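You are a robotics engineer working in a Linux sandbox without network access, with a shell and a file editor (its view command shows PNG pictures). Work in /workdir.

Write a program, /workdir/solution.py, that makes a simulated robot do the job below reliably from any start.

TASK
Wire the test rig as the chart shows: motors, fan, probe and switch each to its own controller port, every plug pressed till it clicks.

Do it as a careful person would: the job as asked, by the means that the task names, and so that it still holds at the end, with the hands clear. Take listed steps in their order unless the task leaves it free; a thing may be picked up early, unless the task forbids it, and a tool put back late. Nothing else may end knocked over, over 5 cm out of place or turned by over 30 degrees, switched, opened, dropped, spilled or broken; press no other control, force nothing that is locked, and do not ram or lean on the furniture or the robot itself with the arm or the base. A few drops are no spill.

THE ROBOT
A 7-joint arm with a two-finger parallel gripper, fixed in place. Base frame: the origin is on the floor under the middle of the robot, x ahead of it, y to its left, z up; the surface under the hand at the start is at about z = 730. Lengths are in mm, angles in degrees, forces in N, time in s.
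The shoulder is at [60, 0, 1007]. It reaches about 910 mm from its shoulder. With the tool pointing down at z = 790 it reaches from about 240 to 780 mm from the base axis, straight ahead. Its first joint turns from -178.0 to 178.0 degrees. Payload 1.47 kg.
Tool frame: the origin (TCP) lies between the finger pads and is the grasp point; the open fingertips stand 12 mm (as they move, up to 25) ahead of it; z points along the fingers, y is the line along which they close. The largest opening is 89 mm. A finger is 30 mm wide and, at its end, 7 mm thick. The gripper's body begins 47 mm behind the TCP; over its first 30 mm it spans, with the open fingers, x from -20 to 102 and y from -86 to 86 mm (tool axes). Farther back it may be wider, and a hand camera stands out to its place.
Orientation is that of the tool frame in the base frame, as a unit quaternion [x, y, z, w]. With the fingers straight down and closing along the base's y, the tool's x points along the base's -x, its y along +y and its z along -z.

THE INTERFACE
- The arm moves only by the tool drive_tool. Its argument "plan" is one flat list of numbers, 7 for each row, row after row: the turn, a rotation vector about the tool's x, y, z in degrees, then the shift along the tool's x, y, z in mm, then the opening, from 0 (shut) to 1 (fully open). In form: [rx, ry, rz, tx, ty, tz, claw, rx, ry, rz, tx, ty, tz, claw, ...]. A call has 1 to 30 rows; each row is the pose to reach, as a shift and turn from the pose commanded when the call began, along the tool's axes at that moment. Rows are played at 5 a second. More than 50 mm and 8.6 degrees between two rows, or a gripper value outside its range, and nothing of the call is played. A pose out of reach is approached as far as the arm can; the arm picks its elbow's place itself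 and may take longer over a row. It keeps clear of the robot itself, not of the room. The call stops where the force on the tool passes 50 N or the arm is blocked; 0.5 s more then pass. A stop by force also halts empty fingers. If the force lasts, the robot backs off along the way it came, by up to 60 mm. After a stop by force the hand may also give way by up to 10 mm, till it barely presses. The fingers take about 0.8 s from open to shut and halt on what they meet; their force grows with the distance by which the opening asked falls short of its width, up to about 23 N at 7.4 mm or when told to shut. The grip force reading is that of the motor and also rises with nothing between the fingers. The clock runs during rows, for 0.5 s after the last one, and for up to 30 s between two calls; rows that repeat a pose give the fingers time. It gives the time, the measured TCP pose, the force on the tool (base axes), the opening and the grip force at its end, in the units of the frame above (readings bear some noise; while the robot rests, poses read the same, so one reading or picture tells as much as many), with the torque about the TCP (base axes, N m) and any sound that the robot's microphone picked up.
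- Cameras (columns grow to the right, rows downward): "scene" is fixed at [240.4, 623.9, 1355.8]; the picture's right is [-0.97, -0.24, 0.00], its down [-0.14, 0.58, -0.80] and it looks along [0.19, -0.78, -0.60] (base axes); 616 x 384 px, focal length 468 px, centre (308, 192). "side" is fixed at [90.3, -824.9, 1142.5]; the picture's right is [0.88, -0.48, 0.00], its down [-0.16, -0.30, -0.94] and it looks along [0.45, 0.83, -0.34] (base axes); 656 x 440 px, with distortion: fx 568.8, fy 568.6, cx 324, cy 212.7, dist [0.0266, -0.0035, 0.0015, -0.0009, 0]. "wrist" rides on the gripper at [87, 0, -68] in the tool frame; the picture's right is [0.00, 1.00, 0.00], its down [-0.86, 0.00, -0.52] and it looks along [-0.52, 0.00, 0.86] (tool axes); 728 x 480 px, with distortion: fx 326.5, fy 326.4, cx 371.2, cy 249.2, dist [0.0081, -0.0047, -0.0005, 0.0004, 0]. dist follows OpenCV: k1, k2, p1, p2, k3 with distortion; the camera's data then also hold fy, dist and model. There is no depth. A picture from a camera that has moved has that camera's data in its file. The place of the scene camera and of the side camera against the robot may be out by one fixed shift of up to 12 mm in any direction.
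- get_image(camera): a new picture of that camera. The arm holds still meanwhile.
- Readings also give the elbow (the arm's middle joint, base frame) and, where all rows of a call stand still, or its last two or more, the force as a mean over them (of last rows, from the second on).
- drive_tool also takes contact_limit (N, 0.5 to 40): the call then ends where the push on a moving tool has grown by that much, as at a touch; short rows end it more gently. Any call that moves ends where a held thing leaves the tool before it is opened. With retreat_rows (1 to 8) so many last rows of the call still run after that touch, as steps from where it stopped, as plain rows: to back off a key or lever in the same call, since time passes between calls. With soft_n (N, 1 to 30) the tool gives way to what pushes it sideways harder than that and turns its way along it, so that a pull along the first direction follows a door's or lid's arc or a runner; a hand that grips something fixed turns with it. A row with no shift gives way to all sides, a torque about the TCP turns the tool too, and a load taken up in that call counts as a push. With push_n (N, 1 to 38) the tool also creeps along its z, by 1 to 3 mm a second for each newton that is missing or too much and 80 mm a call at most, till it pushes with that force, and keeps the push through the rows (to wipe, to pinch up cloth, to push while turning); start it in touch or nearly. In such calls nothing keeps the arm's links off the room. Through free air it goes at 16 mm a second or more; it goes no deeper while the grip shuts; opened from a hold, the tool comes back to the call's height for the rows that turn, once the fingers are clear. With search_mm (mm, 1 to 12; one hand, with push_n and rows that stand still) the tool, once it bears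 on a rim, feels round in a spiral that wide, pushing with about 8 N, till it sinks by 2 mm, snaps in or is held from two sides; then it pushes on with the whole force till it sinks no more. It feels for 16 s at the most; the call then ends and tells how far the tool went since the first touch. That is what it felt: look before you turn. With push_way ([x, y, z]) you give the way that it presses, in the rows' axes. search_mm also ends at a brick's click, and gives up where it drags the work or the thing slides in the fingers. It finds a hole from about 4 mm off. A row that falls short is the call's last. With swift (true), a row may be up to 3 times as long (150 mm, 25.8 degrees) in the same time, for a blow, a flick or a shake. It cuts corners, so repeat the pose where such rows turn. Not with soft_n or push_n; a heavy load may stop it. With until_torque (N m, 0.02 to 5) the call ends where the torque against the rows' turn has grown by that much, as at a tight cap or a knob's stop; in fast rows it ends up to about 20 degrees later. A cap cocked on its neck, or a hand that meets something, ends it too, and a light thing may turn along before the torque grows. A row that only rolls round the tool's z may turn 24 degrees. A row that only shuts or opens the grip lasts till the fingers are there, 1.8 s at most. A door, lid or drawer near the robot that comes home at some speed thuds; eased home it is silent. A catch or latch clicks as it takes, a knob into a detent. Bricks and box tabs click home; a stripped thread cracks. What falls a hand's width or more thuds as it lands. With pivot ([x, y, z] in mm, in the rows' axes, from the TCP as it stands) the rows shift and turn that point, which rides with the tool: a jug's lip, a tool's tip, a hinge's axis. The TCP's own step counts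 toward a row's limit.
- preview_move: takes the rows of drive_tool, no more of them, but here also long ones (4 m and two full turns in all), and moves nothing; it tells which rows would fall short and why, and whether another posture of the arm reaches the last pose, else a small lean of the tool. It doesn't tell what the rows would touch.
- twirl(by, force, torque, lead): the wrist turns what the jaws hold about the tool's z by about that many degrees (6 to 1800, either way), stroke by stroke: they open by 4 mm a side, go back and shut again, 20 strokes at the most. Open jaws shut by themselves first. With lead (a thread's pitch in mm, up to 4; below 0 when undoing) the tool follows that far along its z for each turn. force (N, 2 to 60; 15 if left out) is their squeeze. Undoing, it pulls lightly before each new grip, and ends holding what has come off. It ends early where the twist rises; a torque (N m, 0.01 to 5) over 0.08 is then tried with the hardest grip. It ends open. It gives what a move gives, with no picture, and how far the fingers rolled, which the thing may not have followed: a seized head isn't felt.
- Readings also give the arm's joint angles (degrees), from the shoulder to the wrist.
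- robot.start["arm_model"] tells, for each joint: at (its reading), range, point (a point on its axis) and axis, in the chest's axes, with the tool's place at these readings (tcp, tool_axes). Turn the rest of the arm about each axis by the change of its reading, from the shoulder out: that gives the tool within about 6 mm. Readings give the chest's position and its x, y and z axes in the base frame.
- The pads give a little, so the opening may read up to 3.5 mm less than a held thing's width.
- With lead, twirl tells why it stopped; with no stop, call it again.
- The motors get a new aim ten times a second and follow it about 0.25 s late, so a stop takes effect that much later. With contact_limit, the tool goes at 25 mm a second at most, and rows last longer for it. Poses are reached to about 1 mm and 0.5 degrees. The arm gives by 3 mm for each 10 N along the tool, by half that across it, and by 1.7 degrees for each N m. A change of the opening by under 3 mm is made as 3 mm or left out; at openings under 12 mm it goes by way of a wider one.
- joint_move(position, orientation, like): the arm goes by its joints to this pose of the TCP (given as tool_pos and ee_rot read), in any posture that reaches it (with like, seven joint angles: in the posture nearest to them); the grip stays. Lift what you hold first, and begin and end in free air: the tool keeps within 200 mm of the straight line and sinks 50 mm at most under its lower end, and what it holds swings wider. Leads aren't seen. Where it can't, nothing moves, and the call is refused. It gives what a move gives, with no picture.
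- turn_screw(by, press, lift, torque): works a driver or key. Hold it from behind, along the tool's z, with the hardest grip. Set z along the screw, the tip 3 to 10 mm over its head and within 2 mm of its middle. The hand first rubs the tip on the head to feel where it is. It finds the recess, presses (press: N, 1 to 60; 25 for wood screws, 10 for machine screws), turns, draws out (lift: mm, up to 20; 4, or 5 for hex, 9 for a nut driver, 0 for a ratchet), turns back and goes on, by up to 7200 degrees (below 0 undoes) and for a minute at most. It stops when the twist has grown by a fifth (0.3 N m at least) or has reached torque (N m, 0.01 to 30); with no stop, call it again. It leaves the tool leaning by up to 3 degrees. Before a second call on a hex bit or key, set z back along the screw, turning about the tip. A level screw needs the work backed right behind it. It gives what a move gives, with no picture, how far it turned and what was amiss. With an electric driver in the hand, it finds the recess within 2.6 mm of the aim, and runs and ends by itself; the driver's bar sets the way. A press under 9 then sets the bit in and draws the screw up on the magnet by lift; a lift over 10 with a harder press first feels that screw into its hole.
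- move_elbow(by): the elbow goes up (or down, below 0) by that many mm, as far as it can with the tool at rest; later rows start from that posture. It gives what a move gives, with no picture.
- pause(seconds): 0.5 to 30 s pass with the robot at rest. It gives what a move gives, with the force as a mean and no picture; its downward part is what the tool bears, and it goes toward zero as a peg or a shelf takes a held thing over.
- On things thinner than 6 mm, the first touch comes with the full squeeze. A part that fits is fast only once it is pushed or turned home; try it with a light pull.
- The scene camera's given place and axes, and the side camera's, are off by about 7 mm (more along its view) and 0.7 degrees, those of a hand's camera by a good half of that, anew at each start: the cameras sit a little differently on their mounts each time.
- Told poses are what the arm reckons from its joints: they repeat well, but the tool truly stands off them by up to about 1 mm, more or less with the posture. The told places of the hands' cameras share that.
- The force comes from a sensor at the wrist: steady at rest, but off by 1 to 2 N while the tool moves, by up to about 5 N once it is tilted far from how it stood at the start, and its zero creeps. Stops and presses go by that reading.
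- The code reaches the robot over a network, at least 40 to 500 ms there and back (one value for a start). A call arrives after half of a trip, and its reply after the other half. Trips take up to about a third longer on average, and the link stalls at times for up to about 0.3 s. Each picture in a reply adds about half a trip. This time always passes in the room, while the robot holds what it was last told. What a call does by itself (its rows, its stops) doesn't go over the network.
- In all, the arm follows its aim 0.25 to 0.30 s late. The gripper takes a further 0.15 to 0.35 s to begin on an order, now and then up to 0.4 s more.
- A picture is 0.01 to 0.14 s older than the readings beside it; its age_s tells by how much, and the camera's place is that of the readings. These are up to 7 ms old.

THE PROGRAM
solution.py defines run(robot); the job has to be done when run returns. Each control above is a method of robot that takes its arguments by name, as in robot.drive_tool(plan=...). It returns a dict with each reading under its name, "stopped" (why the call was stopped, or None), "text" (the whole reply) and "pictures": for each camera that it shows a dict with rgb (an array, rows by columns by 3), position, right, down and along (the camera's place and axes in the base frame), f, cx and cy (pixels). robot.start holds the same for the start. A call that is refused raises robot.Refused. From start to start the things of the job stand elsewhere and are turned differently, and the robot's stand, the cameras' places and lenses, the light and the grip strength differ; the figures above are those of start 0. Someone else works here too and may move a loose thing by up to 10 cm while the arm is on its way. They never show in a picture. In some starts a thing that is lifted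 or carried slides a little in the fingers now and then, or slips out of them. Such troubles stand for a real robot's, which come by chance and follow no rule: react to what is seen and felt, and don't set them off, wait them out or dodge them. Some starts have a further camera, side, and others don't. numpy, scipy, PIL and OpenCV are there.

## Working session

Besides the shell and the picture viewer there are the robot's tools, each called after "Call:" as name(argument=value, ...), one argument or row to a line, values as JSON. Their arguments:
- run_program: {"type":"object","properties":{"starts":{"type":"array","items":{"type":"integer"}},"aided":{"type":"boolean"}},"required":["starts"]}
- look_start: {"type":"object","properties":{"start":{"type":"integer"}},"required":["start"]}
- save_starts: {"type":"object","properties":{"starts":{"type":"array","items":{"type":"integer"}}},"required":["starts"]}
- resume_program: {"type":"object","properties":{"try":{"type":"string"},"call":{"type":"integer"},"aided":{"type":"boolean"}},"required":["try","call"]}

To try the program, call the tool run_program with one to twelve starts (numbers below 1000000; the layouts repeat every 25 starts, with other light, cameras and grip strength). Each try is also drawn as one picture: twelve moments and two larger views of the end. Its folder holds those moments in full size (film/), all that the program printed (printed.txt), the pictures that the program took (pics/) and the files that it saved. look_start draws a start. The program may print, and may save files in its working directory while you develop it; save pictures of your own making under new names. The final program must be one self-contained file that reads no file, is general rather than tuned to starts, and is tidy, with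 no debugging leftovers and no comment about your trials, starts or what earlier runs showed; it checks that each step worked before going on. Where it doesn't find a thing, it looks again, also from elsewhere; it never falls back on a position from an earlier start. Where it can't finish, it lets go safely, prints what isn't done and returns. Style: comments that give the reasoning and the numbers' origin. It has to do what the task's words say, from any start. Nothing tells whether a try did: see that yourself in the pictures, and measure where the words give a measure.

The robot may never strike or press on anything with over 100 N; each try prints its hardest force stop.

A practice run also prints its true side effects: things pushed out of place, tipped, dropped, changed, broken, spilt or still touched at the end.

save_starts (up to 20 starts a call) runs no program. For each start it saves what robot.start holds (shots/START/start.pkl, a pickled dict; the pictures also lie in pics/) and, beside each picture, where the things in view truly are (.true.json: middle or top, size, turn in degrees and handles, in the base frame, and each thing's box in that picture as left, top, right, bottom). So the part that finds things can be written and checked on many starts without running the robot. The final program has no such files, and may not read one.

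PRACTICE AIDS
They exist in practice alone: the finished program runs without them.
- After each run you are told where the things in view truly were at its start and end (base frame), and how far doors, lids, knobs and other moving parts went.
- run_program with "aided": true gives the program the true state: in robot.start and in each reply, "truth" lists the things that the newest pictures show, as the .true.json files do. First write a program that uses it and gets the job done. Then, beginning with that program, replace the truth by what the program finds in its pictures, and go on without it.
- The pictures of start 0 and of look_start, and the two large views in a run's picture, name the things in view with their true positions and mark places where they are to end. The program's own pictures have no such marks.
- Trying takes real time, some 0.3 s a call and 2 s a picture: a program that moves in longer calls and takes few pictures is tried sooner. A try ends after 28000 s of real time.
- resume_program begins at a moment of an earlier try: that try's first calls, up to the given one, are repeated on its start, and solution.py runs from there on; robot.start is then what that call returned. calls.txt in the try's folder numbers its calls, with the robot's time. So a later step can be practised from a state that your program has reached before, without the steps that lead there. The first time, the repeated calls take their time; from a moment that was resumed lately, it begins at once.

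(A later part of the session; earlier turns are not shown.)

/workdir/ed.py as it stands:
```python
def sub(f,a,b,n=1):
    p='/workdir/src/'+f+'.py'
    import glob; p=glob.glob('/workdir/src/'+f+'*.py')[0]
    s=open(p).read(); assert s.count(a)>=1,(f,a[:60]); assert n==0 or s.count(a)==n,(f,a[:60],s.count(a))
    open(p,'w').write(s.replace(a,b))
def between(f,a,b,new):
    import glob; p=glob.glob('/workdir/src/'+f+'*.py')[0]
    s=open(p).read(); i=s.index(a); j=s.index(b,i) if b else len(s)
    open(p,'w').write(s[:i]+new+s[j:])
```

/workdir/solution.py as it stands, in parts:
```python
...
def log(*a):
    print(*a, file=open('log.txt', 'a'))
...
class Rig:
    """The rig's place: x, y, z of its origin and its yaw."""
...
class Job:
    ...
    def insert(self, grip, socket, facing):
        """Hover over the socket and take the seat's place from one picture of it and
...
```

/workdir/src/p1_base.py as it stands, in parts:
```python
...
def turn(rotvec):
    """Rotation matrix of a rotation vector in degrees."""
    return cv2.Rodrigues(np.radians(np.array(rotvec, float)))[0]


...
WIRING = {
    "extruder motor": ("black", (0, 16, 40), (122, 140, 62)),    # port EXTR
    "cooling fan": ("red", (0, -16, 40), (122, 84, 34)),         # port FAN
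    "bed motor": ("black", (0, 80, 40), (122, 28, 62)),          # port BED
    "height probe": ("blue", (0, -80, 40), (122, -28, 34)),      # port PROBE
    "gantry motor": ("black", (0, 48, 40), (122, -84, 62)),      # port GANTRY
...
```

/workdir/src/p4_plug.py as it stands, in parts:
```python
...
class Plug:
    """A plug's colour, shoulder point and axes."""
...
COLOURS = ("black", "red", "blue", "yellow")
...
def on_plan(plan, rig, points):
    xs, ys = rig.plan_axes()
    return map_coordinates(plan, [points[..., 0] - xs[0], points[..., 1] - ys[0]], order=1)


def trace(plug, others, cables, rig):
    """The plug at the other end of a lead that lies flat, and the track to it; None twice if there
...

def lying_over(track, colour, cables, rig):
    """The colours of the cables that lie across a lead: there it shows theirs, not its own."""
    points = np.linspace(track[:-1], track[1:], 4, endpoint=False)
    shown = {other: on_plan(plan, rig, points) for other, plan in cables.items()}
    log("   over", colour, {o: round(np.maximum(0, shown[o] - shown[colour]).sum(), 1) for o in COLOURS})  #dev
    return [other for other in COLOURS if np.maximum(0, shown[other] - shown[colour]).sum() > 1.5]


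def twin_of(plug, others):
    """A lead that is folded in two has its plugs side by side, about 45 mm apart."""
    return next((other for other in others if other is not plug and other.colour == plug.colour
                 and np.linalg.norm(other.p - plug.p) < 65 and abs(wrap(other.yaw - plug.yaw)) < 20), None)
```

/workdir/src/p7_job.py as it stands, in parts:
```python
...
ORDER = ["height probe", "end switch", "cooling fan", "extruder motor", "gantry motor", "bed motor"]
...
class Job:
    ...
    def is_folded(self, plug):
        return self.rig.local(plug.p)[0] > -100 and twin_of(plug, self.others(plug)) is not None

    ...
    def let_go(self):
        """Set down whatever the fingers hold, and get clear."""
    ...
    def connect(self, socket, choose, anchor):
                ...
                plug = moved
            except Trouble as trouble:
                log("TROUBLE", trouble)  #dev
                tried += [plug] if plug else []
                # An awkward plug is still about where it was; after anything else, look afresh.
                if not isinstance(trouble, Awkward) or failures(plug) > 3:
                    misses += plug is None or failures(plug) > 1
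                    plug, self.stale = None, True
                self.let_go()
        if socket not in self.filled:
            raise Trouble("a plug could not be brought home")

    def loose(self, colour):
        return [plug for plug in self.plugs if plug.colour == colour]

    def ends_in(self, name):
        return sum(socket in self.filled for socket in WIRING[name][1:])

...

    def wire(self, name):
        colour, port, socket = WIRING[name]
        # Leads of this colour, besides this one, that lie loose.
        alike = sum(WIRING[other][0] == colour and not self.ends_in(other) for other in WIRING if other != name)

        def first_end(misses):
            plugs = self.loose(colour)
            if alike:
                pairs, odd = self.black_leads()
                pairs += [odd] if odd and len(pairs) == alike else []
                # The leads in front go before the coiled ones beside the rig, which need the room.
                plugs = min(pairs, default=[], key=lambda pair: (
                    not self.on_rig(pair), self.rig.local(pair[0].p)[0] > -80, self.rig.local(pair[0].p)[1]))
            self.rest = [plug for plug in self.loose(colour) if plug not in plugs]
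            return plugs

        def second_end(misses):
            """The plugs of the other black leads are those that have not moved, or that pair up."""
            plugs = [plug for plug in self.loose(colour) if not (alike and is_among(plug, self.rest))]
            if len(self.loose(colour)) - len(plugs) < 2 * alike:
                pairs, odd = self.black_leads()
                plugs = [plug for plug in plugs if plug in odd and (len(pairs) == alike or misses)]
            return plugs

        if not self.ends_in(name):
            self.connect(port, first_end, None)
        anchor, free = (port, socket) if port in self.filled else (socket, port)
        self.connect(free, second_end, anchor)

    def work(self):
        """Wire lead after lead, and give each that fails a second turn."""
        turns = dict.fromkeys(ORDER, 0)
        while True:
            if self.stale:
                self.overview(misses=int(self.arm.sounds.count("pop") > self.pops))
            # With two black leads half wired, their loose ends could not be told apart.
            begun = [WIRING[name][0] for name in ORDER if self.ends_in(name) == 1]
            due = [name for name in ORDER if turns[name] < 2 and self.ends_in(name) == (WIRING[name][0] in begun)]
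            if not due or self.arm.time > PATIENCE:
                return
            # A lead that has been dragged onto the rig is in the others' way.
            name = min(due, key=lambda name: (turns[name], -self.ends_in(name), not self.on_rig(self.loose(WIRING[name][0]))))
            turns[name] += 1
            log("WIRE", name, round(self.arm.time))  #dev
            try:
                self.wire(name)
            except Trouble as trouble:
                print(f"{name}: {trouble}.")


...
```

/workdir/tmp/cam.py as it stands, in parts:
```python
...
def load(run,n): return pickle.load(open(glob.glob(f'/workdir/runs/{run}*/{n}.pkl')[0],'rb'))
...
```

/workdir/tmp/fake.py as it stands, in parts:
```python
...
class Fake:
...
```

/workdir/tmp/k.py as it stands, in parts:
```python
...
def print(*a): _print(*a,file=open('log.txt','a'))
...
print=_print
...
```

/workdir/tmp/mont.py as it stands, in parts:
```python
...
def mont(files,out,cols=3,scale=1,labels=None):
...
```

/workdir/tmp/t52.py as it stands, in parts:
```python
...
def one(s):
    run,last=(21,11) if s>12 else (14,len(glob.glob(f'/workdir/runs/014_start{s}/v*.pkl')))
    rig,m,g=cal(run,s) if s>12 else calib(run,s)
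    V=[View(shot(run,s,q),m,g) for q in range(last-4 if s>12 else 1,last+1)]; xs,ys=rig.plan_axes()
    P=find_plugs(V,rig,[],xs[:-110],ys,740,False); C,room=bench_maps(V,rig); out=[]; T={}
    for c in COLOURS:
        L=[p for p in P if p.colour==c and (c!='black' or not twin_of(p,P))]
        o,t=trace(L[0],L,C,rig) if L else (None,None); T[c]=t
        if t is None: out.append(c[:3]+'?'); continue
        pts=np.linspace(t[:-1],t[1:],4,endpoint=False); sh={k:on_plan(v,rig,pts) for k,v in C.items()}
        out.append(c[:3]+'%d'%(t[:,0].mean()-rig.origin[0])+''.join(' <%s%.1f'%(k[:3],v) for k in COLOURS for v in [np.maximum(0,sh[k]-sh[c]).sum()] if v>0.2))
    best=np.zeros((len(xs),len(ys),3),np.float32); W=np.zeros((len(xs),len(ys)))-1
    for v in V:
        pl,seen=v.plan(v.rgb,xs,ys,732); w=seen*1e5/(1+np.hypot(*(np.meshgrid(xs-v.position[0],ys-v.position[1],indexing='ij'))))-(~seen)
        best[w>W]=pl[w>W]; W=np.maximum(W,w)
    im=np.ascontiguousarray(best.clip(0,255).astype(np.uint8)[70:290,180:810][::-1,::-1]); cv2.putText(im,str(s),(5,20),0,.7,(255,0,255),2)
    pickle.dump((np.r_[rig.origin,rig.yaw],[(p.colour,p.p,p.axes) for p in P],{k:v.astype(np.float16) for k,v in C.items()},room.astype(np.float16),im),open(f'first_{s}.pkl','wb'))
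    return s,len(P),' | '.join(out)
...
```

View /workdir/tmp/a.png

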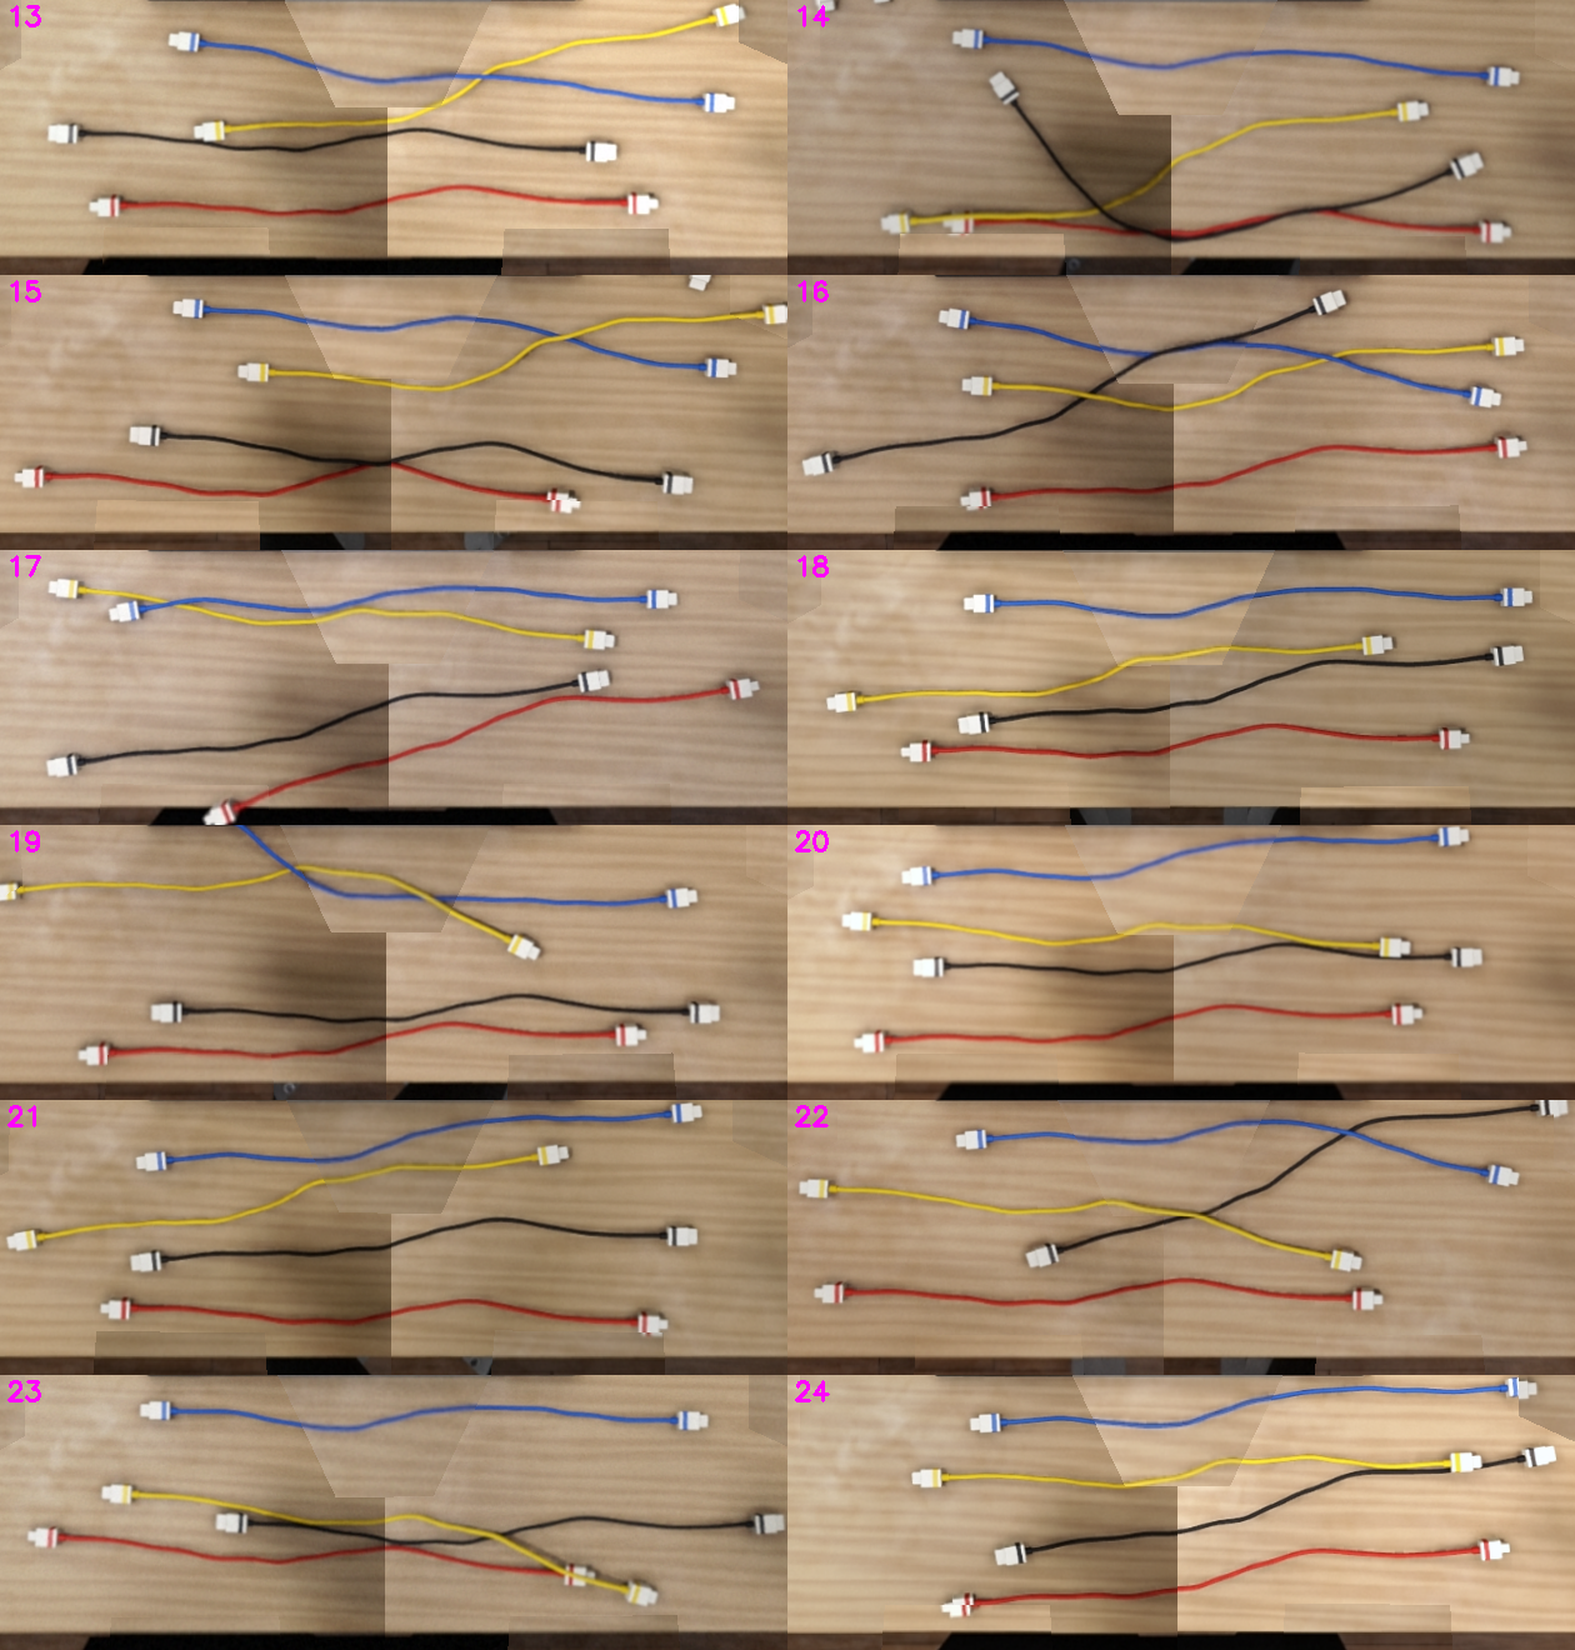

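```bash
cd /workdir && cat > tmp/e1.py <<'E'
import sys; sys.path.insert(0,'/workdir')
from ed import *
between('p4','def lying_over','def twin_of','''def lying_over(track, colour, cables, rig):
    """The colours of the cables that lie across a lead: there it shows theirs for some millimetres."""
    points = np.linspace(track[:-1], track[1:], 4, endpoint=False).reshape(-1, 2)
    shown = np.array([on_plan(cables[other], rig, points) for other in COLOURS])
    shown[0] -= 0.3     # where two colours blur into one another, they look a little dark
    votes = np.bincount(shown.argmax(0), shown.max(0) - shown[COLOURS.index(colour)], len(COLOURS))
    log("   over", colour, votes)  #dev
    return [other for other, vote in zip(COLOURS, votes) if vote > 1.2]


''')
E
python tmp/e1.py; grep -n "def twin_of" src/p4_plug.py; cat ed.py; python build.py; cd tmp; cat > t53.py <<'E'
from cases import *
import solution
for s in range(1,25):
    if not os.path.exists(f'first_{s}.pkl'): continue
    r,P,C,room,im=pickle.load(open(f'first_{s}.pkl','rb')); rig=Rig(*r); P=[Plug(*p) for p in P]; C={k:v.astype(np.float32) for k,v in C.items()}; out=[]
    for c in COLOURS:
        L=[p for p in P if p.colour==c and (c!='black' or not twin_of(p,P))]
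        o,t=trace(L[0],L,C,rig) if L else (None,None)
        if t is None: out.append(c[:3]+'?'); continue
        points=np.linspace(t[:-1],t[1:],4,endpoint=False).reshape(-1,2); shown=np.array([on_plan(C[o],rig,points) for o in COLOURS]); shown[0]-=.3
        v=np.bincount(shown.argmax(0), shown.max(0) - shown[COLOURS.index(c)], 4)
        out.append(c[:3]+''.join(' <%s%.1f'%(k[:3],x) for k,x in zip(COLOURS,v) if x>0.2))
    print(s,len(P),' | '.join(out))
mont([pickle.load(open(f'first_{s}.pkl','rb'))[-1] for s in (1,2,3,4,6,7,8,10,11,12)],'a.png',cols=2,scale=1.25)
E
python t53.py
```

```text
332:def twin_of(plug, others):
def sub(f,a,b,n=1):
    p='/workdir/src/'+f+'.py'
    import glob; p=glob.glob('/workdir/src/'+f+'*.py')[0]
    s=open(p).read(); assert s.count(a)>=1,(f,a[:60]); assert n==0 or s.count(a)==n,(f,a[:60],s.count(a))
    open(p,'w').write(s.replace(a,b))
def between(f,a,b,new):
    import glob; p=glob.glob('/workdir/src/'+f+'*.py')[0]
    s=open(p).read(); i=s.index(a); j=s.index(b,i) if b else len(s)
    open(p,'w').write(s[:i]+new+s[j:])
1794 lines
1 11 bla? | red | blu | yel
2 12 bla <blu6.1 | red | blu <bla0.2 <yel5.5 | yel <bla1.9
3 12 bla <yel18.2 | red | blu | yel <bla0.8
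4 12 bla | red | blu | yel
6 12 bla <red10.7 <yel2.0 | red <bla0.6 <yel5.1 | blu | yel
7 12 bla <red0.6 <blu0.5 <yel2.8 | red | blu <yel4.3 | yel
8 12 bla <red13.0 | red <yel6.2 | blu <red3.0 | yel <red1.8
10 12 bla | red | blu | yel
11 12 bla <yel20.9 | red <yel7.5 | blu | yel
12 12 bla <red7.4 | red | blu | yel
13 12 bla | red | blu | yel <blu3.4
14 12 bla <red3.1 <yel1.7 | red <bla3.5 | blu | yel
15 12 bla | red <bla4.8 | blu <bla0.5 <yel5.8 | yel
16 12 bla <blu0.5 <yel7.9 | red | blu <bla7.1 | yel <blu4.6
17 12 bla | red | blu | yel <blu6.6
18 12 bla | red | blu | yel
19 12 bla | red | blu? | yel <blu2.5
20 12 bla <yel1.8 | red | blu | yel
21 12 bla | red | blu | yel
22 12 bla <blu5.8 <yel10.6 | red | blu | yel
23 12 bla <yel9.8 | red | blu | yel
24 12 bla <red2.2 <yel4.7 | red | blu | yel
```

```bash
cd /workdir && cat src/dev.py ev.py tmp/fake.py && cat > tmp/e1.py <<'E'
import sys; sys.path.insert(0,'/workdir')
from ed import *
sub('p4','''    shown[0] -= 0.3     # where two colours blur into one another, they look a little dark
''','''    shown[0] -= 0.3 * (colour != "black")       # where two colours blur into one another, they look dark
''')
sub('p7','''    def wire(self, name):
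''','''    def topmost(self, name, due):
        """The lead that lies over this one, or over that in turn. Lifted from under
        another, a lead would carry it onto the rig."""
        colour, others = WIRING[name][0], [other for other in due if WIRING[other][0] != WIRING[name][0]]
        plugs = [plug for plug in self.loose(colour) if not self.is_folded(plug)]
        tracks = [track for plug in plugs[:2] for end, track in [trace(plug, plugs, self.cables, self.rig)] if end]
        over = lying_over(tracks[0], colour, self.cables, self.rig) if tracks else []
        return next((self.topmost(other, others) for other in others if WIRING[other][0] in over), name)

    def wire(self, name):
''')
sub('p7','''            turns[name] += 1
''','''            if not self.ends_in(name):
                name = self.topmost(name, due)
            turns[name] += 1
''')
sub('p7','''                self.let_go()
        if socket not in self.filled:''','''                self.let_go()
            except Exception:  #dev
                import traceback; log("BUG", traceback.format_exc()); print(traceback.format_exc()[-400:])  #dev
                plug, self.stale = None, True; self.let_go()  #dev
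        if socket not in self.filled:''')
E
python tmp/e1.py; python build.py; cd tmp; cat > t53.py <<'E'
from cases import *
for s in range(1,25):
    if not os.path.exists(f'first_{s}.pkl'): continue
    r,P,C,room,im=pickle.load(open(f'first_{s}.pkl','rb')); j=Job(Fake(s)); j.rig=Rig(*r); j.plugs=[Plug(*p) for p in P]; j.cables={k:v.astype(np.float32) for k,v in C.items()}; out=[]; due=list(ORDER)
    for k in range(4):
        n=j.topmost(due[0],due); out.append(WIRING[n][0]); due.remove(n)
    print(s,*out)
E
python t53.py
```

```text
import pickle, time
np.set_printoptions(suppress=True, linewidth=220, precision=1)
_SHOTS = [0]
def log(*a):
    print(*a, file=open('log.txt', 'a'))
def keep(shot, reply):
    _SHOTS[0] += 1
    shot['n'] = _SHOTS[0]
    pickle.dump({**shot, 'truth': reply.get('truth')}, open('v%03d.pkl' % _SHOTS[0], 'wb'))
    log('PIC', _SHOTS[0])
import sys,re
run,s=sys.argv[1:3]; lo,hi=(map(int,sys.argv[3:5]) if len(sys.argv)>3 else (0,9999))
t=pic=0; out=[]; filled=0
for l in open(f'runs/{int(run):03d}_start{s}/log.txt'):
    l=l.rstrip()
    m=re.match(r'   t(\d+) ',l)
    if m:
        t=int(m[1])
        if "pop" in l and lo<=t<=hi: out.append((t,pic,'POP'))
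        if "force" in l and lo<=t<=hi and re.search(r'passed|over 50|50 N',l): out.append((t,pic,'FORCE STOP'))
        continue
    if l.startswith('PIC '): pic=int(l[4:]); continue
    if not lo<=t<=hi: continue
    l=re.sub(r'<(\w\w\w)\w* \[.*?\] (.*?) s[\d.]+>',r'\1 \2',l)
    l=re.sub(r'(\d)\.\d*',r'\1',l) if l.startswith(('LAY','PICK','DRAW')) else l
    l=re.sub(r' +',' ',l).replace('[ ','[').replace(' ]',']').replace('d-0','d0').replace('r-0','r0').replace(' d0','').replace(' r0','').replace(' along 0 op 30','')
    if l.startswith('SEEN'):
        _,k,seen,n=(l.split(' ')+[''])[:4]
        if len(seen)+int(n or 0)==12: continue
    if l.startswith('SEATED'): l='OK'
    if l.startswith('WIRE'):
        if t>2300: continue
        l=l.split()[1].upper()
    elif l.startswith(' pinched'):
        w=float(l.split()[-1])
        if 13.3<w<14.7: continue
        l='w%.1f'%w
    elif not re.match(r' ?(LAY|PICK|OK|TROUBLE|DRAW|HOOKED|WIPE|SEEN|insertion False)',l): continue
    l=re.sub(r' \((\d+), -?\d+, \d+\)',lambda m:' port' if m[1]=='0' else ' dev',l)
    l=l[:100].replace('TROUBLE','!!').replace(' plug','').replace('the ','')
    if out and out[-1][2].startswith(l) and l!='OK': out[-1]=(*out[-1][:2],out[-1][2]+'+'); continue
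    out.append((t,pic,l))
print(' | '.join(l if l=='OK' or l.isupper() and l!='POP' else f'{t} p{p} {l}' for t,p,l in out))
from dv import *
class Fake:
    class Refused(Exception): pass
    def __init__(s,n): s.start=pickle.load(open(f'/workdir/shots/{n}/start.pkl','rb'))
def job_for(run,s,last,C):
    j=Job(Fake(s%25)); j.rig,j.mount,j.gain=C[s]
    V=[View(shot(run,s,n),j.mount,j.gain) for n in range(last-4,last+1)]
    j.plugs=find_plugs(V,j.rig); j.black,j.room=bench_maps(V,j.rig); j.arm.q=NEUTRAL.copy(); return j
1808 lines
1 blue yellow red black
2 black black black yellow
3 blue yellow red black
4 blue yellow red black
6 blue yellow red black
7 yellow blue red black
8 yellow red blue black
10 blue yellow red black
11 blue yellow red black
12 blue yellow red black
13 blue yellow red black
14 blue yellow black black
15 yellow blue black black
16 yellow black black black
17 blue yellow red black
18 blue yellow red black
19 yellow blue red black
20 blue yellow red black
21 blue yellow red black
22 blue yellow red black
23 blue yellow red black
24 blue yellow red black
```

```bash
cd /workdir && cp -r src src_v4
```

```text
(no output)
```

Call:
run_program(
  starts=[26,27,28,29,30,31,32,33,34,35,36,37],
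)

```text
start 26: the program ran to its end; ended at 2917 s after 1718 calls; force stops 1, the hardest at 50 N; side effects: none; picture: runs/023_start26/film.png
truly, at the start (base frame, mm): black motor lead middle [666.0, 197.0, 732.0]; motor lead plug middle [553.0, 203.0, 735.0], turned -81.0 degrees; motor lead plug middle [560.0, 159.0, 735.0], turned -81.0 degrees; red fan lead middle [384.0, -56.0, 732.0]; fan lead plug middle [369.0, 155.0, 735.0], turned -176.0 degrees; fan lead plug middle [398.0, -267.0, 735.0], turned 4.0 degrees; black motor lead middle [461.0, -134.0, 734.0]; motor lead plug middle [396.0, 68.0, 735.0], turned -162.0 degrees; motor lead plug middle [525.0, -335.0, 736.0], turned 19.0 degrees; blue probe lead middle [520.0, -81.0, 732.0]; probe lead plug middle [520.0, 131.0, 735.0], turned -180.0 degrees; probe lead plug middle [520.0, -292.0, 735.0], turned 0.0 degrees; black motor lead middle [680.0, -396.0, 732.0]; motor lead plug middle [594.0, -323.0, 735.0], turned -119.0 degrees; motor lead plug middle [572.0, -361.0, 735.0], turned -119.0 degrees; yellow switch lead middle [461.0, -45.0, 733.0]
truly, at the end (base frame, mm): black motor lead middle [630.0, 16.0, 801.0]; motor lead plug middle [720.0, 75.0, 800.0], turned 90.0 degrees; motor lead plug middle [598.0, -49.0, 777.0], turned -90.0 degrees; red fan lead middle [672.0, 23.0, 781.0]; fan lead plug middle [598.0, -81.0, 778.0], turned -90.0 degrees; fan lead plug middle [720.0, 19.0, 772.0], turned -90.0 degrees; black motor lead middle [645.0, -98.0, 793.0]; motor lead plug middle [720.0, -149.0, 799.0], turned 90.0 degrees; motor lead plug middle [598.0, -16.0, 778.0], turned -90.0 degrees; blue probe lead middle [703.0, -167.0, 789.0]; probe lead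 plug middle [720.0, -92.0, 771.0], turned -90.0 degrees; probe lead plug middle [598.0, -145.0, 778.0], turned -91.0 degrees; black motor lead middle [720.0, -12.0, 803.0]; motor lead plug middle [598.0, 16.0, 778.0], turned -90.0 degrees; motor lead plug middle [721.0, -37.0, 800.0], turned -90.0 degrees; yellow switch lead middle [654.0, -164.0, 792.0]
extruder motor: a plug could not be brought home.
12 ssssssssssss loose 0

start 27: the program ran to its end; ended at 3073 s after 1580 calls; force stops 0; side effects: none; picture: runs/023_start27/film.png
truly, at the start (base frame, mm): black motor lead middle [786.0, 298.0, 732.0]; motor lead plug middle [678.0, 335.0, 735.0], turned -98.0 degrees; motor lead plug middle [673.0, 292.0, 735.0], turned -98.0 degrees; red fan lead middle [366.0, 23.0, 732.0]; fan lead plug middle [367.0, 235.0, 735.0], turned 180.0 degrees; fan lead plug middle [365.0, -188.0, 735.0], turned 0.0 degrees; black motor lead middle [485.0, 23.0, 733.0]; motor lead plug middle [443.0, 230.0, 735.0], turned -171.0 degrees; motor lead plug middle [528.0, -184.0, 735.0], turned 12.0 degrees; blue probe lead middle [497.0, 142.0, 732.0]; probe lead plug middle [463.0, 348.0, 735.0], turned -176.0 degrees; probe lead plug middle [503.0, -63.0, 735.0], turned -14.0 degrees; black motor lead middle [752.0, -156.0, 732.0]; motor lead plug middle [652.0, -129.0, 735.0], turned -98.0 degrees; motor lead plug middle [646.0, -173.0, 735.0], turned -98.0 degrees; yellow switch lead middle [473.0, 162.0, 733.0]
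truly, at the end (base frame, mm): black motor lead middle [786.0, 298.0, 732.0]; motor lead plug middle [678.0, 335.0, 735.0], turned -98.0 degrees; motor lead plug middle [673.0, 292.0, 735.0], turned -98.0 degrees; red fan lead middle [368.0, 26.0, 732.0]; fan lead plug middle [368.0, 236.0, 735.0], turned 180.0 degrees; fan lead plug middle [362.0, -184.0, 735.0], turned -4.0 degrees; black motor lead middle [533.0, 88.0, 760.0]; motor lead plug middle [435.0, 249.0, 740.0], turned 103.0 degrees; motor lead plug middle [651.0, -23.0, 771.0], turned 126.0 degrees; blue probe lead middle [587.0, -26.0, 780.0]; probe lead plug middle [598.0, 6.0, 778.0], turned 90.0 degrees; probe lead plug middle [665.0, -54.0, 752.0], turned -131.0 degrees; black motor lead middle [752.0, -156.0, 732.0]; motor lead plug middle [654.0, -141.0, 735.0], turned -89.0 degrees; motor lead plug middle [646.0, -168.0, 735.0], turned -100.0 degrees; yellow switch lead middle [610.0, -14.0, 773.0]
height probe: a plug could not be brought home.
height probe: a plug could not be brought home.
gantry motor: a plug could not be brought home.
Not wired: height probe.
Not wired: cooling fan.
Not wired: extruder motor.
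Not wired: gantry motor.
Not wired: bed motor.
3 sssppssp loose 7

start 28: the program ran to its end; ended at 2285 s after 1333 calls; force stops 0; side effects: none; picture: runs/023_start28/film.png
truly, at the start (base frame, mm): black motor lead middle [645.0, 229.0, 732.0]; motor lead plug middle [533.0, 244.0, 735.0], turned -86.0 degrees; motor lead plug middle [536.0, 200.0, 735.0], turned -86.0 degrees; red fan lead middle [288.0, -21.0, 732.0]; fan lead plug middle [287.0, 191.0, 735.0], turned -180.0 degrees; fan lead plug middle [290.0, -232.0, 735.0], turned 0.0 degrees; black motor lead middle [372.0, -76.0, 733.0]; motor lead plug middle [351.0, 134.0, 735.0], turned -163.0 degrees; motor lead plug middle [381.0, -287.0, 735.0], turned 3.0 degrees; blue probe lead middle [417.0, -55.0, 732.0]; probe lead plug middle [410.0, 156.0, 735.0], turned -178.0 degrees; probe lead plug middle [424.0, -266.0, 735.0], turned 2.0 degrees; black motor lead middle [612.0, -239.0, 732.0]; motor lead plug middle [499.0, -232.0, 735.0], turned -82.0 degrees; motor lead plug middle [505.0, -275.0, 735.0], turned -82.0 degrees; yellow switch lead middle [371.0, 15.0, 734.0]
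truly, at the end (base frame, mm): black motor lead middle [593.0, 36.0, 804.0]; motor lead plug middle [498.0, 65.0, 777.0], turned -90.0 degrees; motor lead plug middle [620.0, 13.0, 799.0], turned 90.0 degrees; red fan lead middle [619.0, -13.0, 816.0]; fan lead plug middle [621.0, 69.0, 772.0], turned -90.0 degrees; fan lead plug middle [498.0, -31.0, 778.0], turned -90.0 degrees; black motor lead middle [577.0, 108.0, 795.0]; motor lead plug middle [498.0, 1.0, 778.0], turned -90.0 degrees; motor lead plug middle [620.0, 125.0, 799.0], turned -90.0 degrees; blue probe lead middle [553.0, -77.0, 773.0]; probe lead plug middle [620.0, -43.0, 772.0], turned -90.0 degrees; probe lead plug middle [498.0, -96.0, 778.0], turned -88.0 degrees; black motor lead middle [535.0, -73.0, 821.0]; motor lead plug middle [498.0, 33.0, 778.0], turned -91.0 degrees; motor lead plug middle [620.0, -99.0, 799.0], turned 90.0 degrees; yellow switch lead middle [564.0, -91.0, 799.0]
12 ssssssssssss loose 0

start 29: the program ran to its end; ended at 2697 s after 1353 calls; force stops 0; side effects: none; picture: runs/023_start29/film.png
truly, at the start (base frame, mm): black motor lead middle [632.0, 277.0, 732.0]; motor lead plug middle [522.0, 305.0, 735.0], turned -93.0 degrees; motor lead plug middle [520.0, 261.0, 735.0], turned -93.0 degrees; red fan lead middle [335.0, -12.0, 732.0]; fan lead plug middle [332.0, 200.0, 735.0], turned -179.0 degrees; fan lead plug middle [339.0, -223.0, 735.0], turned 1.0 degrees; black motor lead middle [383.0, 10.0, 732.0]; motor lead plug middle [384.0, 221.0, 735.0], turned 180.0 degrees; motor lead plug middle [382.0, -202.0, 735.0], turned 0.0 degrees; blue probe lead middle [440.0, -16.0, 732.0]; probe lead plug middle [462.0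, 195.0, 735.0], turned 174.0 degrees; probe lead plug middle [418.0, -226.0, 735.0], turned -6.0 degrees; black motor lead middle [621.0, -215.0, 732.0]; motor lead plug middle [510.0, -193.0, 735.0], turned -90.0 degrees; motor lead plug middle [510.0, -237.0, 735.0], turned -90.0 degrees; yellow switch lead middle [416.0, 67.0, 732.0]
truly, at the end (base frame, mm): black motor lead middle [586.0, 96.0, 800.0]; motor lead plug middle [548.0, 115.0, 778.0], turned -92.0 degrees; motor lead plug middle [670.0, 63.0, 799.0], turned -90.0 degrees; red fan lead middle [629.0, 121.0, 785.0]; fan lead plug middle [548.0, 19.0, 778.0], turned -90.0 degrees; fan lead plug middle [670.0, 119.0, 772.0], turned -90.0 degrees; black motor lead middle [625.0, 158.0, 784.0]; motor lead plug middle [548.0, 51.0, 777.0], turned -90.0 degrees; motor lead plug middle [670.0, 175.0, 799.0], turned -90.0 degrees; blue probe lead middle [602.0, -24.0, 773.0]; probe lead plug middle [670.0, 7.0, 772.0], turned -90.0 degrees; probe lead plug middle [548.0, -45.0, 778.0], turned -89.0 degrees; black motor lead middle [568.0, -19.0, 806.0]; motor lead plug middle [547.0, 83.0, 778.0], turned -91.0 degrees; motor lead plug middle [670.0, -49.0, 799.0], turned 90.0 degrees; yellow switch lead middle [586.0, -59.0, 780.0]
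12 ssssssssssss loose 0

start 30: the program ran to its end; ended at 1891 s after 919 calls; force stops 0; side effects: none; picture: runs/023_start30/film.png
truly, at the start (base frame, mm): black motor lead middle [694.0, 296.0, 732.0]; motor lead plug middle [596.0, 344.0, 735.0], turned -113.0 degrees; motor lead plug middle [579.0, 303.0, 735.0], turned -113.0 degrees; red fan lead middle [382.0, 69.0, 732.0]; fan lead plug middle [382.0, 281.0, 735.0], turned -180.0 degrees; fan lead plug middle [383.0, -142.0, 735.0], turned 0.0 degrees; black motor lead middle [451.0, -10.0, 732.0]; motor lead plug middle [417.0, 198.0, 735.0], turned -170.0 degrees; motor lead plug middle [487.0, -218.0, 735.0], turned 10.0 degrees; blue probe lead middle [510.0, 44.0, 732.0]; probe lead plug middle [504.0, 255.0, 735.0], turned -178.0 degrees; probe lead plug middle [517.0, -168.0, 735.0], turned 2.0 degrees; black motor lead middle [679.0, -217.0, 732.0]; motor lead plug middle [600.0, -136.0, 735.0], turned -124.0 degrees; motor lead plug middle [575.0, -172.0, 735.0], turned -124.0 degrees; yellow switch lead middle [446.0, 130.0, 734.0]
truly, at the end (base frame, mm): black motor lead middle [684.0, 133.0, 786.0]; motor lead plug middle [598.0, 165.0, 777.0], turned -90.0 degrees; motor lead plug middle [720.0, 113.0, 799.0], turned 90.0 degrees; red fan lead middle [682.0, 170.0, 787.0]; fan lead plug middle [598.0, 69.0, 778.0], turned -91.0 degrees; fan lead plug middle [720.0, 169.0, 772.0], turned -90.0 degrees; black motor lead middle [678.0, 205.0, 793.0]; motor lead plug middle [598.0, 101.0, 777.0], turned -90.0 degrees; motor lead plug middle [720.0, 226.0, 799.0], turned -90.0 degrees; blue probe lead middle [655.0, 29.0, 772.0]; probe lead plug middle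 [719.0, 57.0, 772.0], turned -90.0 degrees; probe lead plug middle [598.0, 5.0, 778.0], turned -89.0 degrees; black motor lead middle [635.0, 23.0, 821.0]; motor lead plug middle [598.0, 133.0, 778.0], turned -91.0 degrees; motor lead plug middle [719.0, 1.0, 800.0], turned -90.0 degrees; yellow switch lead middle [640.0, -18.0, 794.0]
12 ssssssssssss loose 0

start 31: the program ran to its end; ended at 3044 s after 1568 calls; force stops 0; side effects: none; picture: runs/023_start31/film.png
truly, at the start (base frame, mm): black motor lead middle [699.0, 249.0, 732.0]; motor lead plug middle [589.0, 277.0, 735.0], turned -93.0 degrees; motor lead plug middle [587.0, 233.0, 735.0], turned -93.0 degrees; red fan lead middle [417.0, 95.0, 733.0]; fan lead plug middle [417.0, 306.0, 735.0], turned 180.0 degrees; fan lead plug middle [413.0, -116.0, 735.0], turned -4.0 degrees; black motor lead middle [422.0, 4.0, 735.0]; motor lead plug middle [430.0, 214.0, 742.0], turned 174.0 degrees; motor lead plug middle [436.0, -207.0, 735.0], turned 6.0 degrees; blue probe lead middle [516.0, -30.0, 732.0]; probe lead plug middle [505.0, 181.0, 735.0], turned -177.0 degrees; probe lead plug middle [527.0, -242.0, 735.0], turned 3.0 degrees; black motor lead middle [772.0, -282.0, 732.0]; motor lead plug middle [684.0, -212.0, 735.0], turned -117.0 degrees; motor lead plug middle [664.0, -251.0, 735.0], turned -117.0 degrees; yellow switch lead middle [432.0, 84.0, 733.0]
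truly, at the end (base frame, mm): black motor lead middle [559.0, 22.0, 778.0]; motor lead plug middle [597.0, 116.0, 778.0], turned -90.0 degrees; motor lead plug middle [476.0, -141.0, 739.0], turned 134.0 degrees; red fan lead middle [600.0, 129.0, 757.0]; fan lead plug middle [536.0, 44.0, 742.0], turned -123.0 degrees; fan lead plug middle [720.0, 119.0, 772.0], turned -90.0 degrees; black motor lead middle [653.0, 143.0, 791.0]; motor lead plug middle [720.0, 175.0, 799.0], turned 90.0 degrees; motor lead plug middle [598.0, 51.0, 777.0], turned 90.0 degrees; blue probe lead middle [647.0, -28.0, 775.0]; probe lead plug middle [720.0, 7.0, 772.0], turned -90.0 degrees; probe lead plug middle [597.0, -45.0, 778.0], turned -89.0 degrees; black motor lead middle [657.0, 0.0, 802.0]; motor lead plug middle [720.0, -49.0, 799.0], turned 90.0 degrees; motor lead plug middle [598.0, 83.0, 777.0], turned -89.0 degrees; yellow switch lead middle [685.0, -9.0, 781.0]
bed motor: a plug could not be brought home.
Not wired: cooling fan.
Not wired: bed motor.
10 ssssspssssss loose 2

start 32: the program ran to its end; ended at 2933 s after 1375 calls; force stops 0; side effects: none; picture: runs/023_start32/film.png
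truly, at the start (base frame, mm): black motor lead middle [647.0, 229.0, 732.0]; motor lead plug middle [536.0, 253.0, 735.0], turned -91.0 degrees; motor lead plug middle [535.0, 209.0, 735.0], turned -91.0 degrees; red fan lead middle [330.0, 35.0, 732.0]; fan lead plug middle [327.0, 246.0, 735.0], turned -179.0 degrees; fan lead plug middle [333.0, -177.0, 735.0], turned 1.0 degrees; black motor lead middle [421.0, -121.0, 733.0]; motor lead plug middle [373.0, 85.0, 735.0], turned -166.0 degrees; motor lead plug middle [477.0, -324.0, 735.0], turned 16.0 degrees; blue probe lead middle [444.0, -82.0, 732.0]; probe lead plug middle [460.0, 129.0, 735.0], turned 179.0 degrees; probe lead plug middle [416.0, -291.0, 735.0], turned -5.0 degrees; black motor lead middle [659.0, -227.0, 732.0]; motor lead plug middle [544.0, -245.0, 735.0], turned -62.0 degrees; motor lead plug middle [565.0, -284.0, 735.0], turned -62.0 degrees; yellow switch lead middle [446.0, -68.0, 733.0]
truly, at the end (base frame, mm): black motor lead middle [647.0, 229.0, 732.0]; motor lead plug middle [536.0, 253.0, 735.0], turned -91.0 degrees; motor lead plug middle [535.0, 209.0, 735.0], turned -91.0 degrees; red fan lead middle [416.0, -124.0, 776.0]; fan lead plug middle [548.0, -31.0, 778.0], turned -90.0 degrees; fan lead plug middle [249.0, -190.0, 686.0], turned -136.0 degrees; black motor lead middle [398.0, 11.0, 734.0]; motor lead plug middle [357.0, -156.0, 735.0], turned -20.0 degrees; motor lead plug middle [421.0, -6.0, 738.0], turned -7.0 degrees; blue probe lead middle [428.0, -9.0, 762.0]; probe lead plug middle [296.0, 82.0, 740.0], turned 22.0 degrees; probe lead plug middle [548.0, -94.0, 778.0], turned -90.0 degrees; black motor lead middle [659.0, -227.0, 732.0]; motor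 lead plug middle [544.0, -245.0, 735.0], turned -62.0 degrees; motor lead plug middle [565.0, -284.0, 735.0], turned -62.0 degrees; yellow switch lead middle [626.0, -162.0, 784.0]
height probe: a plug could not be brought home.
cooling fan: a plug could not be brought home.
height probe: a plug could not be brought home.
extruder motor: a plug could not be brought home.
Not wired: height probe.
Not wired: cooling fan.
Not wired: extruder motor.
Not wired: gantry motor.
Not wired: bed motor.
4 ssss loose 6

start 33: the program ran to its end; ended at 2556 s after 1425 calls; force stops 0; side effects: none; picture: runs/023_start33/film.png
truly, at the start (base frame, mm): black motor lead middle [652.0, 152.0, 732.0]; motor lead plug middle [541.0, 175.0, 735.0], turned -91.0 degrees; motor lead plug middle [540.0, 131.0, 735.0], turned -91.0 degrees; red fan lead middle [358.0, -174.0, 734.0]; fan lead plug middle [414.0, 4.0, 738.0], turned 131.0 degrees; fan lead plug middle [377.0, -377.0, 735.0], turned 2.0 degrees; black motor lead middle [310.0, -7.0, 733.0]; motor lead plug middle [294.0, 203.0, 735.0], turned -178.0 degrees; motor lead plug middle [302.0, -214.0, 735.0], turned -13.0 degrees; blue probe lead middle [413.0, -24.0, 732.0]; probe lead plug middle [414.0, 188.0, 735.0], turned 180.0 degrees; probe lead plug middle [412.0, -235.0, 735.0], turned 0.0 degrees; black motor lead middle [636.0, -337.0, 732.0]; motor lead plug middle [523.0, -326.0, 735.0], turned -84.0 degrees; motor lead plug middle [528.0, -370.0, 735.0], turned -84.0 degrees; yellow switch lead middle [356.0, -128.0, 733.0]
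truly, at the end (base frame, mm): black motor lead middle [652.0, 152.0, 732.0]; motor lead plug middle [541.0, 175.0, 735.0], turned -91.0 degrees; motor lead plug middle [540.0, 131.0, 735.0], turned -91.0 degrees; red fan lead middle [565.0, -46.0, 797.0]; fan lead plug middle [620.0, 19.0, 772.0], turned 89.0 degrees; fan lead plug middle [499.0, -80.0, 780.0], turned 89.0 degrees; black motor lead middle [617.0, -16.0, 834.0]; motor lead plug middle [620.0, 75.0, 799.0], turned -90.0 degrees; motor lead plug middle [498.0, -49.0, 777.0], turned -90.0 degrees; blue probe lead middle [559.0, -105.0, 790.0]; probe lead plug middle [620.0, -93.0, 772.0], turned -90.0 degrees; probe lead plug middle [498.0, -145.0, 778.0], turned -89.0 degrees; black motor lead middle [390.0, 14.0, 768.0]; motor lead plug middle [498.0, -15.0, 780.0], turned -90.0 degrees; motor lead plug middle [295.0, 133.0, 737.0], turned -132.0 degrees; yellow switch lead middle [571.0, -139.0, 804.0]
gantry motor: a plug could not be brought home.
gantry motor: a plug could not be brought home.
Not wired: gantry motor.
Not wired: bed motor.
9 sssssssss loose 2

start 34: the program ran to its end; ended at 2130 s after 1081 calls; force stops 1, the hardest at 50 N; side effects: none; picture: runs/023_start34/film.png
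truly, at the start (base frame, mm): black motor lead middle [750.0, 236.0, 732.0]; motor lead plug middle [637.0, 241.0, 735.0], turned -81.0 degrees; motor lead plug middle [643.0, 197.0, 735.0], turned -81.0 degrees; red fan lead middle [392.0, 43.0, 732.0]; fan lead plug middle [387.0, 255.0, 735.0], turned -179.0 degrees; fan lead plug middle [396.0, -168.0, 735.0], turned 1.0 degrees; black motor lead middle [435.0, -111.0, 732.0]; motor lead plug middle [416.0, 100.0, 735.0], turned -175.0 degrees; motor lead plug middle [453.0, -322.0, 735.0], turned 5.0 degrees; blue probe lead middle [523.0, 21.0, 732.0]; probe lead plug middle [528.0, 233.0, 735.0], turned 179.0 degrees; probe lead plug middle [518.0, -190.0, 735.0], turned -1.0 degrees; black motor lead middle [734.0, -224.0, 732.0]; motor lead plug middle [619.0, -240.0, 735.0], turned -62.0 degrees; motor lead plug middle [640.0, -279.0, 735.0], turned -62.0 degrees; yellow switch lead middle [476.0, -1.0, 732.0]
truly, at the end (base frame, mm): black motor lead middle [693.0, 35.0, 809.0]; motor lead plug middle [598.0, 66.0, 778.0], turned -90.0 degrees; motor lead plug middle [720.0, 13.0, 799.0], turned 90.0 degrees; red fan lead middle [719.0, -9.0, 805.0]; fan lead plug middle [720.0, 69.0, 772.0], turned -90.0 degrees; fan lead plug middle [598.0, -31.0, 778.0], turned -90.0 degrees; black motor lead middle [678.0, 106.0, 794.0]; motor lead plug middle [598.0, 2.0, 778.0], turned -90.0 degrees; motor lead plug middle [720.0, 125.0, 799.0], turned -90.0 degrees; blue probe lead middle [650.0, -79.0, 774.0]; probe lead plug middle [720.0, -43.0, 771.0], turned -90.0 degrees; probe lead plug middle [598.0, -95.0, 778.0], turned -89.0 degrees; black motor lead middle [682.0, -67.0, 795.0]; motor lead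 plug middle [598.0, 33.0, 778.0], turned -91.0 degrees; motor lead plug middle [720.0, -99.0, 799.0], turned -90.0 degrees; yellow switch lead middle [629.0, -111.0, 775.0]
12 ssssssssssss loose 0

start 35: the program ran to its end; ended at 2030 s after 1165 calls; force stops 0; side effects: none; picture: runs/023_start35/film.png
truly, at the start (base frame, mm): black motor lead middle [644.0, 297.0, 732.0]; motor lead plug middle [545.0, 345.0, 735.0], turned -110.0 degrees; motor lead plug middle [529.0, 304.0, 735.0], turned -110.0 degrees; red fan lead middle [405.0, 17.0, 732.0]; fan lead plug middle [378.0, 227.0, 735.0], turned -169.0 degrees; fan lead plug middle [417.0, -194.0, 735.0], turned 2.0 degrees; black motor lead middle [368.0, 56.0, 732.0]; motor lead plug middle [363.0, 268.0, 735.0], turned -179.0 degrees; motor lead plug middle [372.0, -155.0, 735.0], turned 1.0 degrees; blue probe lead middle [453.0, 31.0, 732.0]; probe lead plug middle [456.0, 242.0, 735.0], turned 179.0 degrees; probe lead plug middle [450.0, -181.0, 735.0], turned -1.0 degrees; black motor lead middle [619.0, -220.0, 732.0]; motor lead plug middle [533.0, -147.0, 735.0], turned -119.0 degrees; motor lead plug middle [512.0, -186.0, 735.0], turned -119.0 degrees; yellow switch lead middle [421.0, 96.0, 732.0]
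truly, at the end (base frame, mm): black motor lead middle [620.0, 109.0, 796.0]; motor lead plug middle [548.0, 165.0, 778.0], turned -91.0 degrees; motor lead plug middle [670.0, 113.0, 799.0], turned 90.0 degrees; red fan lead middle [659.0, 93.0, 782.0]; fan lead plug middle [548.0, 69.0, 778.0], turned -91.0 degrees; fan lead plug middle [670.0, 169.0, 772.0], turned -90.0 degrees; black motor lead middle [626.0, 208.0, 797.0]; motor lead plug middle [548.0, 101.0, 778.0], turned -90.0 degrees; motor lead plug middle [670.0, 225.0, 799.0], turned -90.0 degrees; blue probe lead middle [602.0, 25.0, 774.0]; probe lead plug middle [670.0, 57.0, 772.0], turned -90.0 degrees; probe lead plug middle [548.0, 5.0, 778.0], turned -89.0 degrees; black motor lead middle [641.0, 77.0, 804.0]; motor lead plug middle [548.0, 133.0, 778.0], turned -91.0 degrees; motor lead plug middle [670.0, 1.0, 799.0], turned 90.0 degrees; yellow switch lead middle [600.0, -17.0, 775.0]
12 ssssssssssss loose 0

start 36: the program ran to its end; ended at 2945 s after 1547 calls; force stops 0; side effects: none; picture: runs/023_start36/film.png
truly, at the start (base frame, mm): black motor lead middle [572.0, 252.0, 732.0]; motor lead plug middle [469.0, 300.0, 735.0], turned -103.0 degrees; motor lead plug middle [459.0, 257.0, 735.0], turned -103.0 degrees; red fan lead middle [353.0, -65.0, 732.0]; fan lead plug middle [344.0, 146.0, 735.0], turned -175.0 degrees; fan lead plug middle [356.0, -276.0, 735.0], turned 2.0 degrees; black motor lead middle [304.0, 66.0, 732.0]; motor lead plug middle [287.0, 278.0, 735.0], turned -175.0 degrees; motor lead plug middle [327.0, -145.0, 735.0], turned 8.0 degrees; blue probe lead middle [420.0, 19.0, 732.0]; probe lead plug middle [420.0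, 231.0, 735.0], turned -180.0 degrees; probe lead plug middle [420.0, -192.0, 735.0], turned 0.0 degrees; black motor lead middle [706.0, -201.0, 732.0]; motor lead plug middle [603.0, -168.0, 735.0], turned -95.0 degrees; motor lead plug middle [599.0, -211.0, 735.0], turned -95.0 degrees; yellow switch lead middle [329.0, -19.0, 735.0]
truly, at the end (base frame, mm): black motor lead middle [332.0, -182.0, 730.0]; motor lead plug middle [450.0, -239.0, 738.0], turned -161.0 degrees; motor lead plug middle [208.0, -110.0, 671.0], turned 96.0 degrees; red fan lead middle [579.0, 116.0, 787.0]; fan lead plug middle [498.0, 19.0, 778.0], turned -91.0 degrees; fan lead plug middle [620.0, 119.0, 772.0], turned -90.0 degrees; black motor lead middle [617.0, 91.0, 820.0]; motor lead plug middle [620.0, 175.0, 799.0], turned -91.0 degrees; motor lead plug middle [498.0, 51.0, 778.0], turned -90.0 degrees; blue probe lead middle [530.0, 66.0, 777.0]; probe lead plug middle [569.0, -1.0, 749.0], turned 85.0 degrees; probe lead plug middle [497.0, -44.0, 778.0], turned -90.0 degrees; black motor lead middle [618.0, 17.0, 799.0]; motor lead plug middle [499.0, 83.0, 778.0], turned -90.0 degrees; motor lead plug middle [620.0, -49.0, 799.0], turned -90.0 degrees; yellow switch lead middle [587.0, -15.0, 779.0]
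height probe: a plug could not be brought home.
height probe: a plug could not be brought home.
bed motor: a plug could not be brought home.
Not wired: height probe.
Not wired: bed motor.
10 ssssssssssp loose 0

start 37: the program ran to its end; ended at 2905 s after 1669 calls; force stops 0; side effects: none; picture: runs/023_start37/film.png
truly, at the start (base frame, mm): black motor lead middle [744.0, 237.0, 732.0]; motor lead plug middle [641.0, 279.0, 735.0], turned -107.0 degrees; motor lead plug middle [629.0, 237.0, 735.0], turned -107.0 degrees; red fan lead middle [367.0, -41.0, 733.0]; fan lead plug middle [416.0, 152.0, 735.0], turned 144.0 degrees; fan lead plug middle [378.0, -248.0, 735.0], turned 2.0 degrees; black motor lead middle [349.0, 84.0, 733.0]; motor lead plug middle [333.0, 294.0, 735.0], turned -174.0 degrees; motor lead plug middle [346.0, -126.0, 735.0], turned -7.0 degrees; blue probe lead middle [468.0, 30.0, 732.0]; probe lead plug middle [478.0, 241.0, 735.0], turned 177.0 degrees; probe lead plug middle [458.0, -182.0, 735.0], turned -3.0 degrees; black motor lead middle [682.0, -227.0, 732.0]; motor lead plug middle [583.0, -170.0, 735.0], turned -109.0 degrees; motor lead plug middle [569.0, -212.0, 735.0], turned -109.0 degrees; yellow switch lead middle [440.0, -24.0, 732.0]
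truly, at the end (base frame, mm): black motor lead middle [744.0, 237.0, 732.0]; motor lead plug middle [641.0, 279.0, 735.0], turned -107.0 degrees; motor lead plug middle [629.0, 237.0, 735.0], turned -107.0 degrees; red fan lead middle [600.0, 168.0, 770.0]; fan lead plug middle [670.0, 119.0, 772.0], turned -90.0 degrees; fan lead plug middle [490.0, 155.0, 736.0], turned -2.0 degrees; black motor lead middle [390.0, 166.0, 737.0]; motor lead plug middle [368.0, 279.0, 737.0], turned -92.0 degrees; motor lead plug middle [342.0, 228.0, 738.0], turned 112.0 degrees; blue probe lead middle [604.0, -23.0, 772.0]; probe lead plug middle [670.0, 7.0, 772.0], turned -90.0 degrees; probe lead plug middle [548.0, -45.0, 778.0], turned -89.0 degrees; black motor lead middle [639.0, 130.0, 812.0]; motor lead plug middle [548.0, 51.0, 778.0], turned -90.0 degrees; motor lead plug middle [670.0, 175.0, 799.0], turned 91.0 degrees; yellow switch lead middle [671.0, -33.0, 820.0]
cooling fan: a plug could not be brought home.
gantry motor: a plug could not be brought home.
bed motor: a plug could not be brought home.
Not wired: gantry motor.
Not wired: bed motor.
8 ssssspsss loose 9
```

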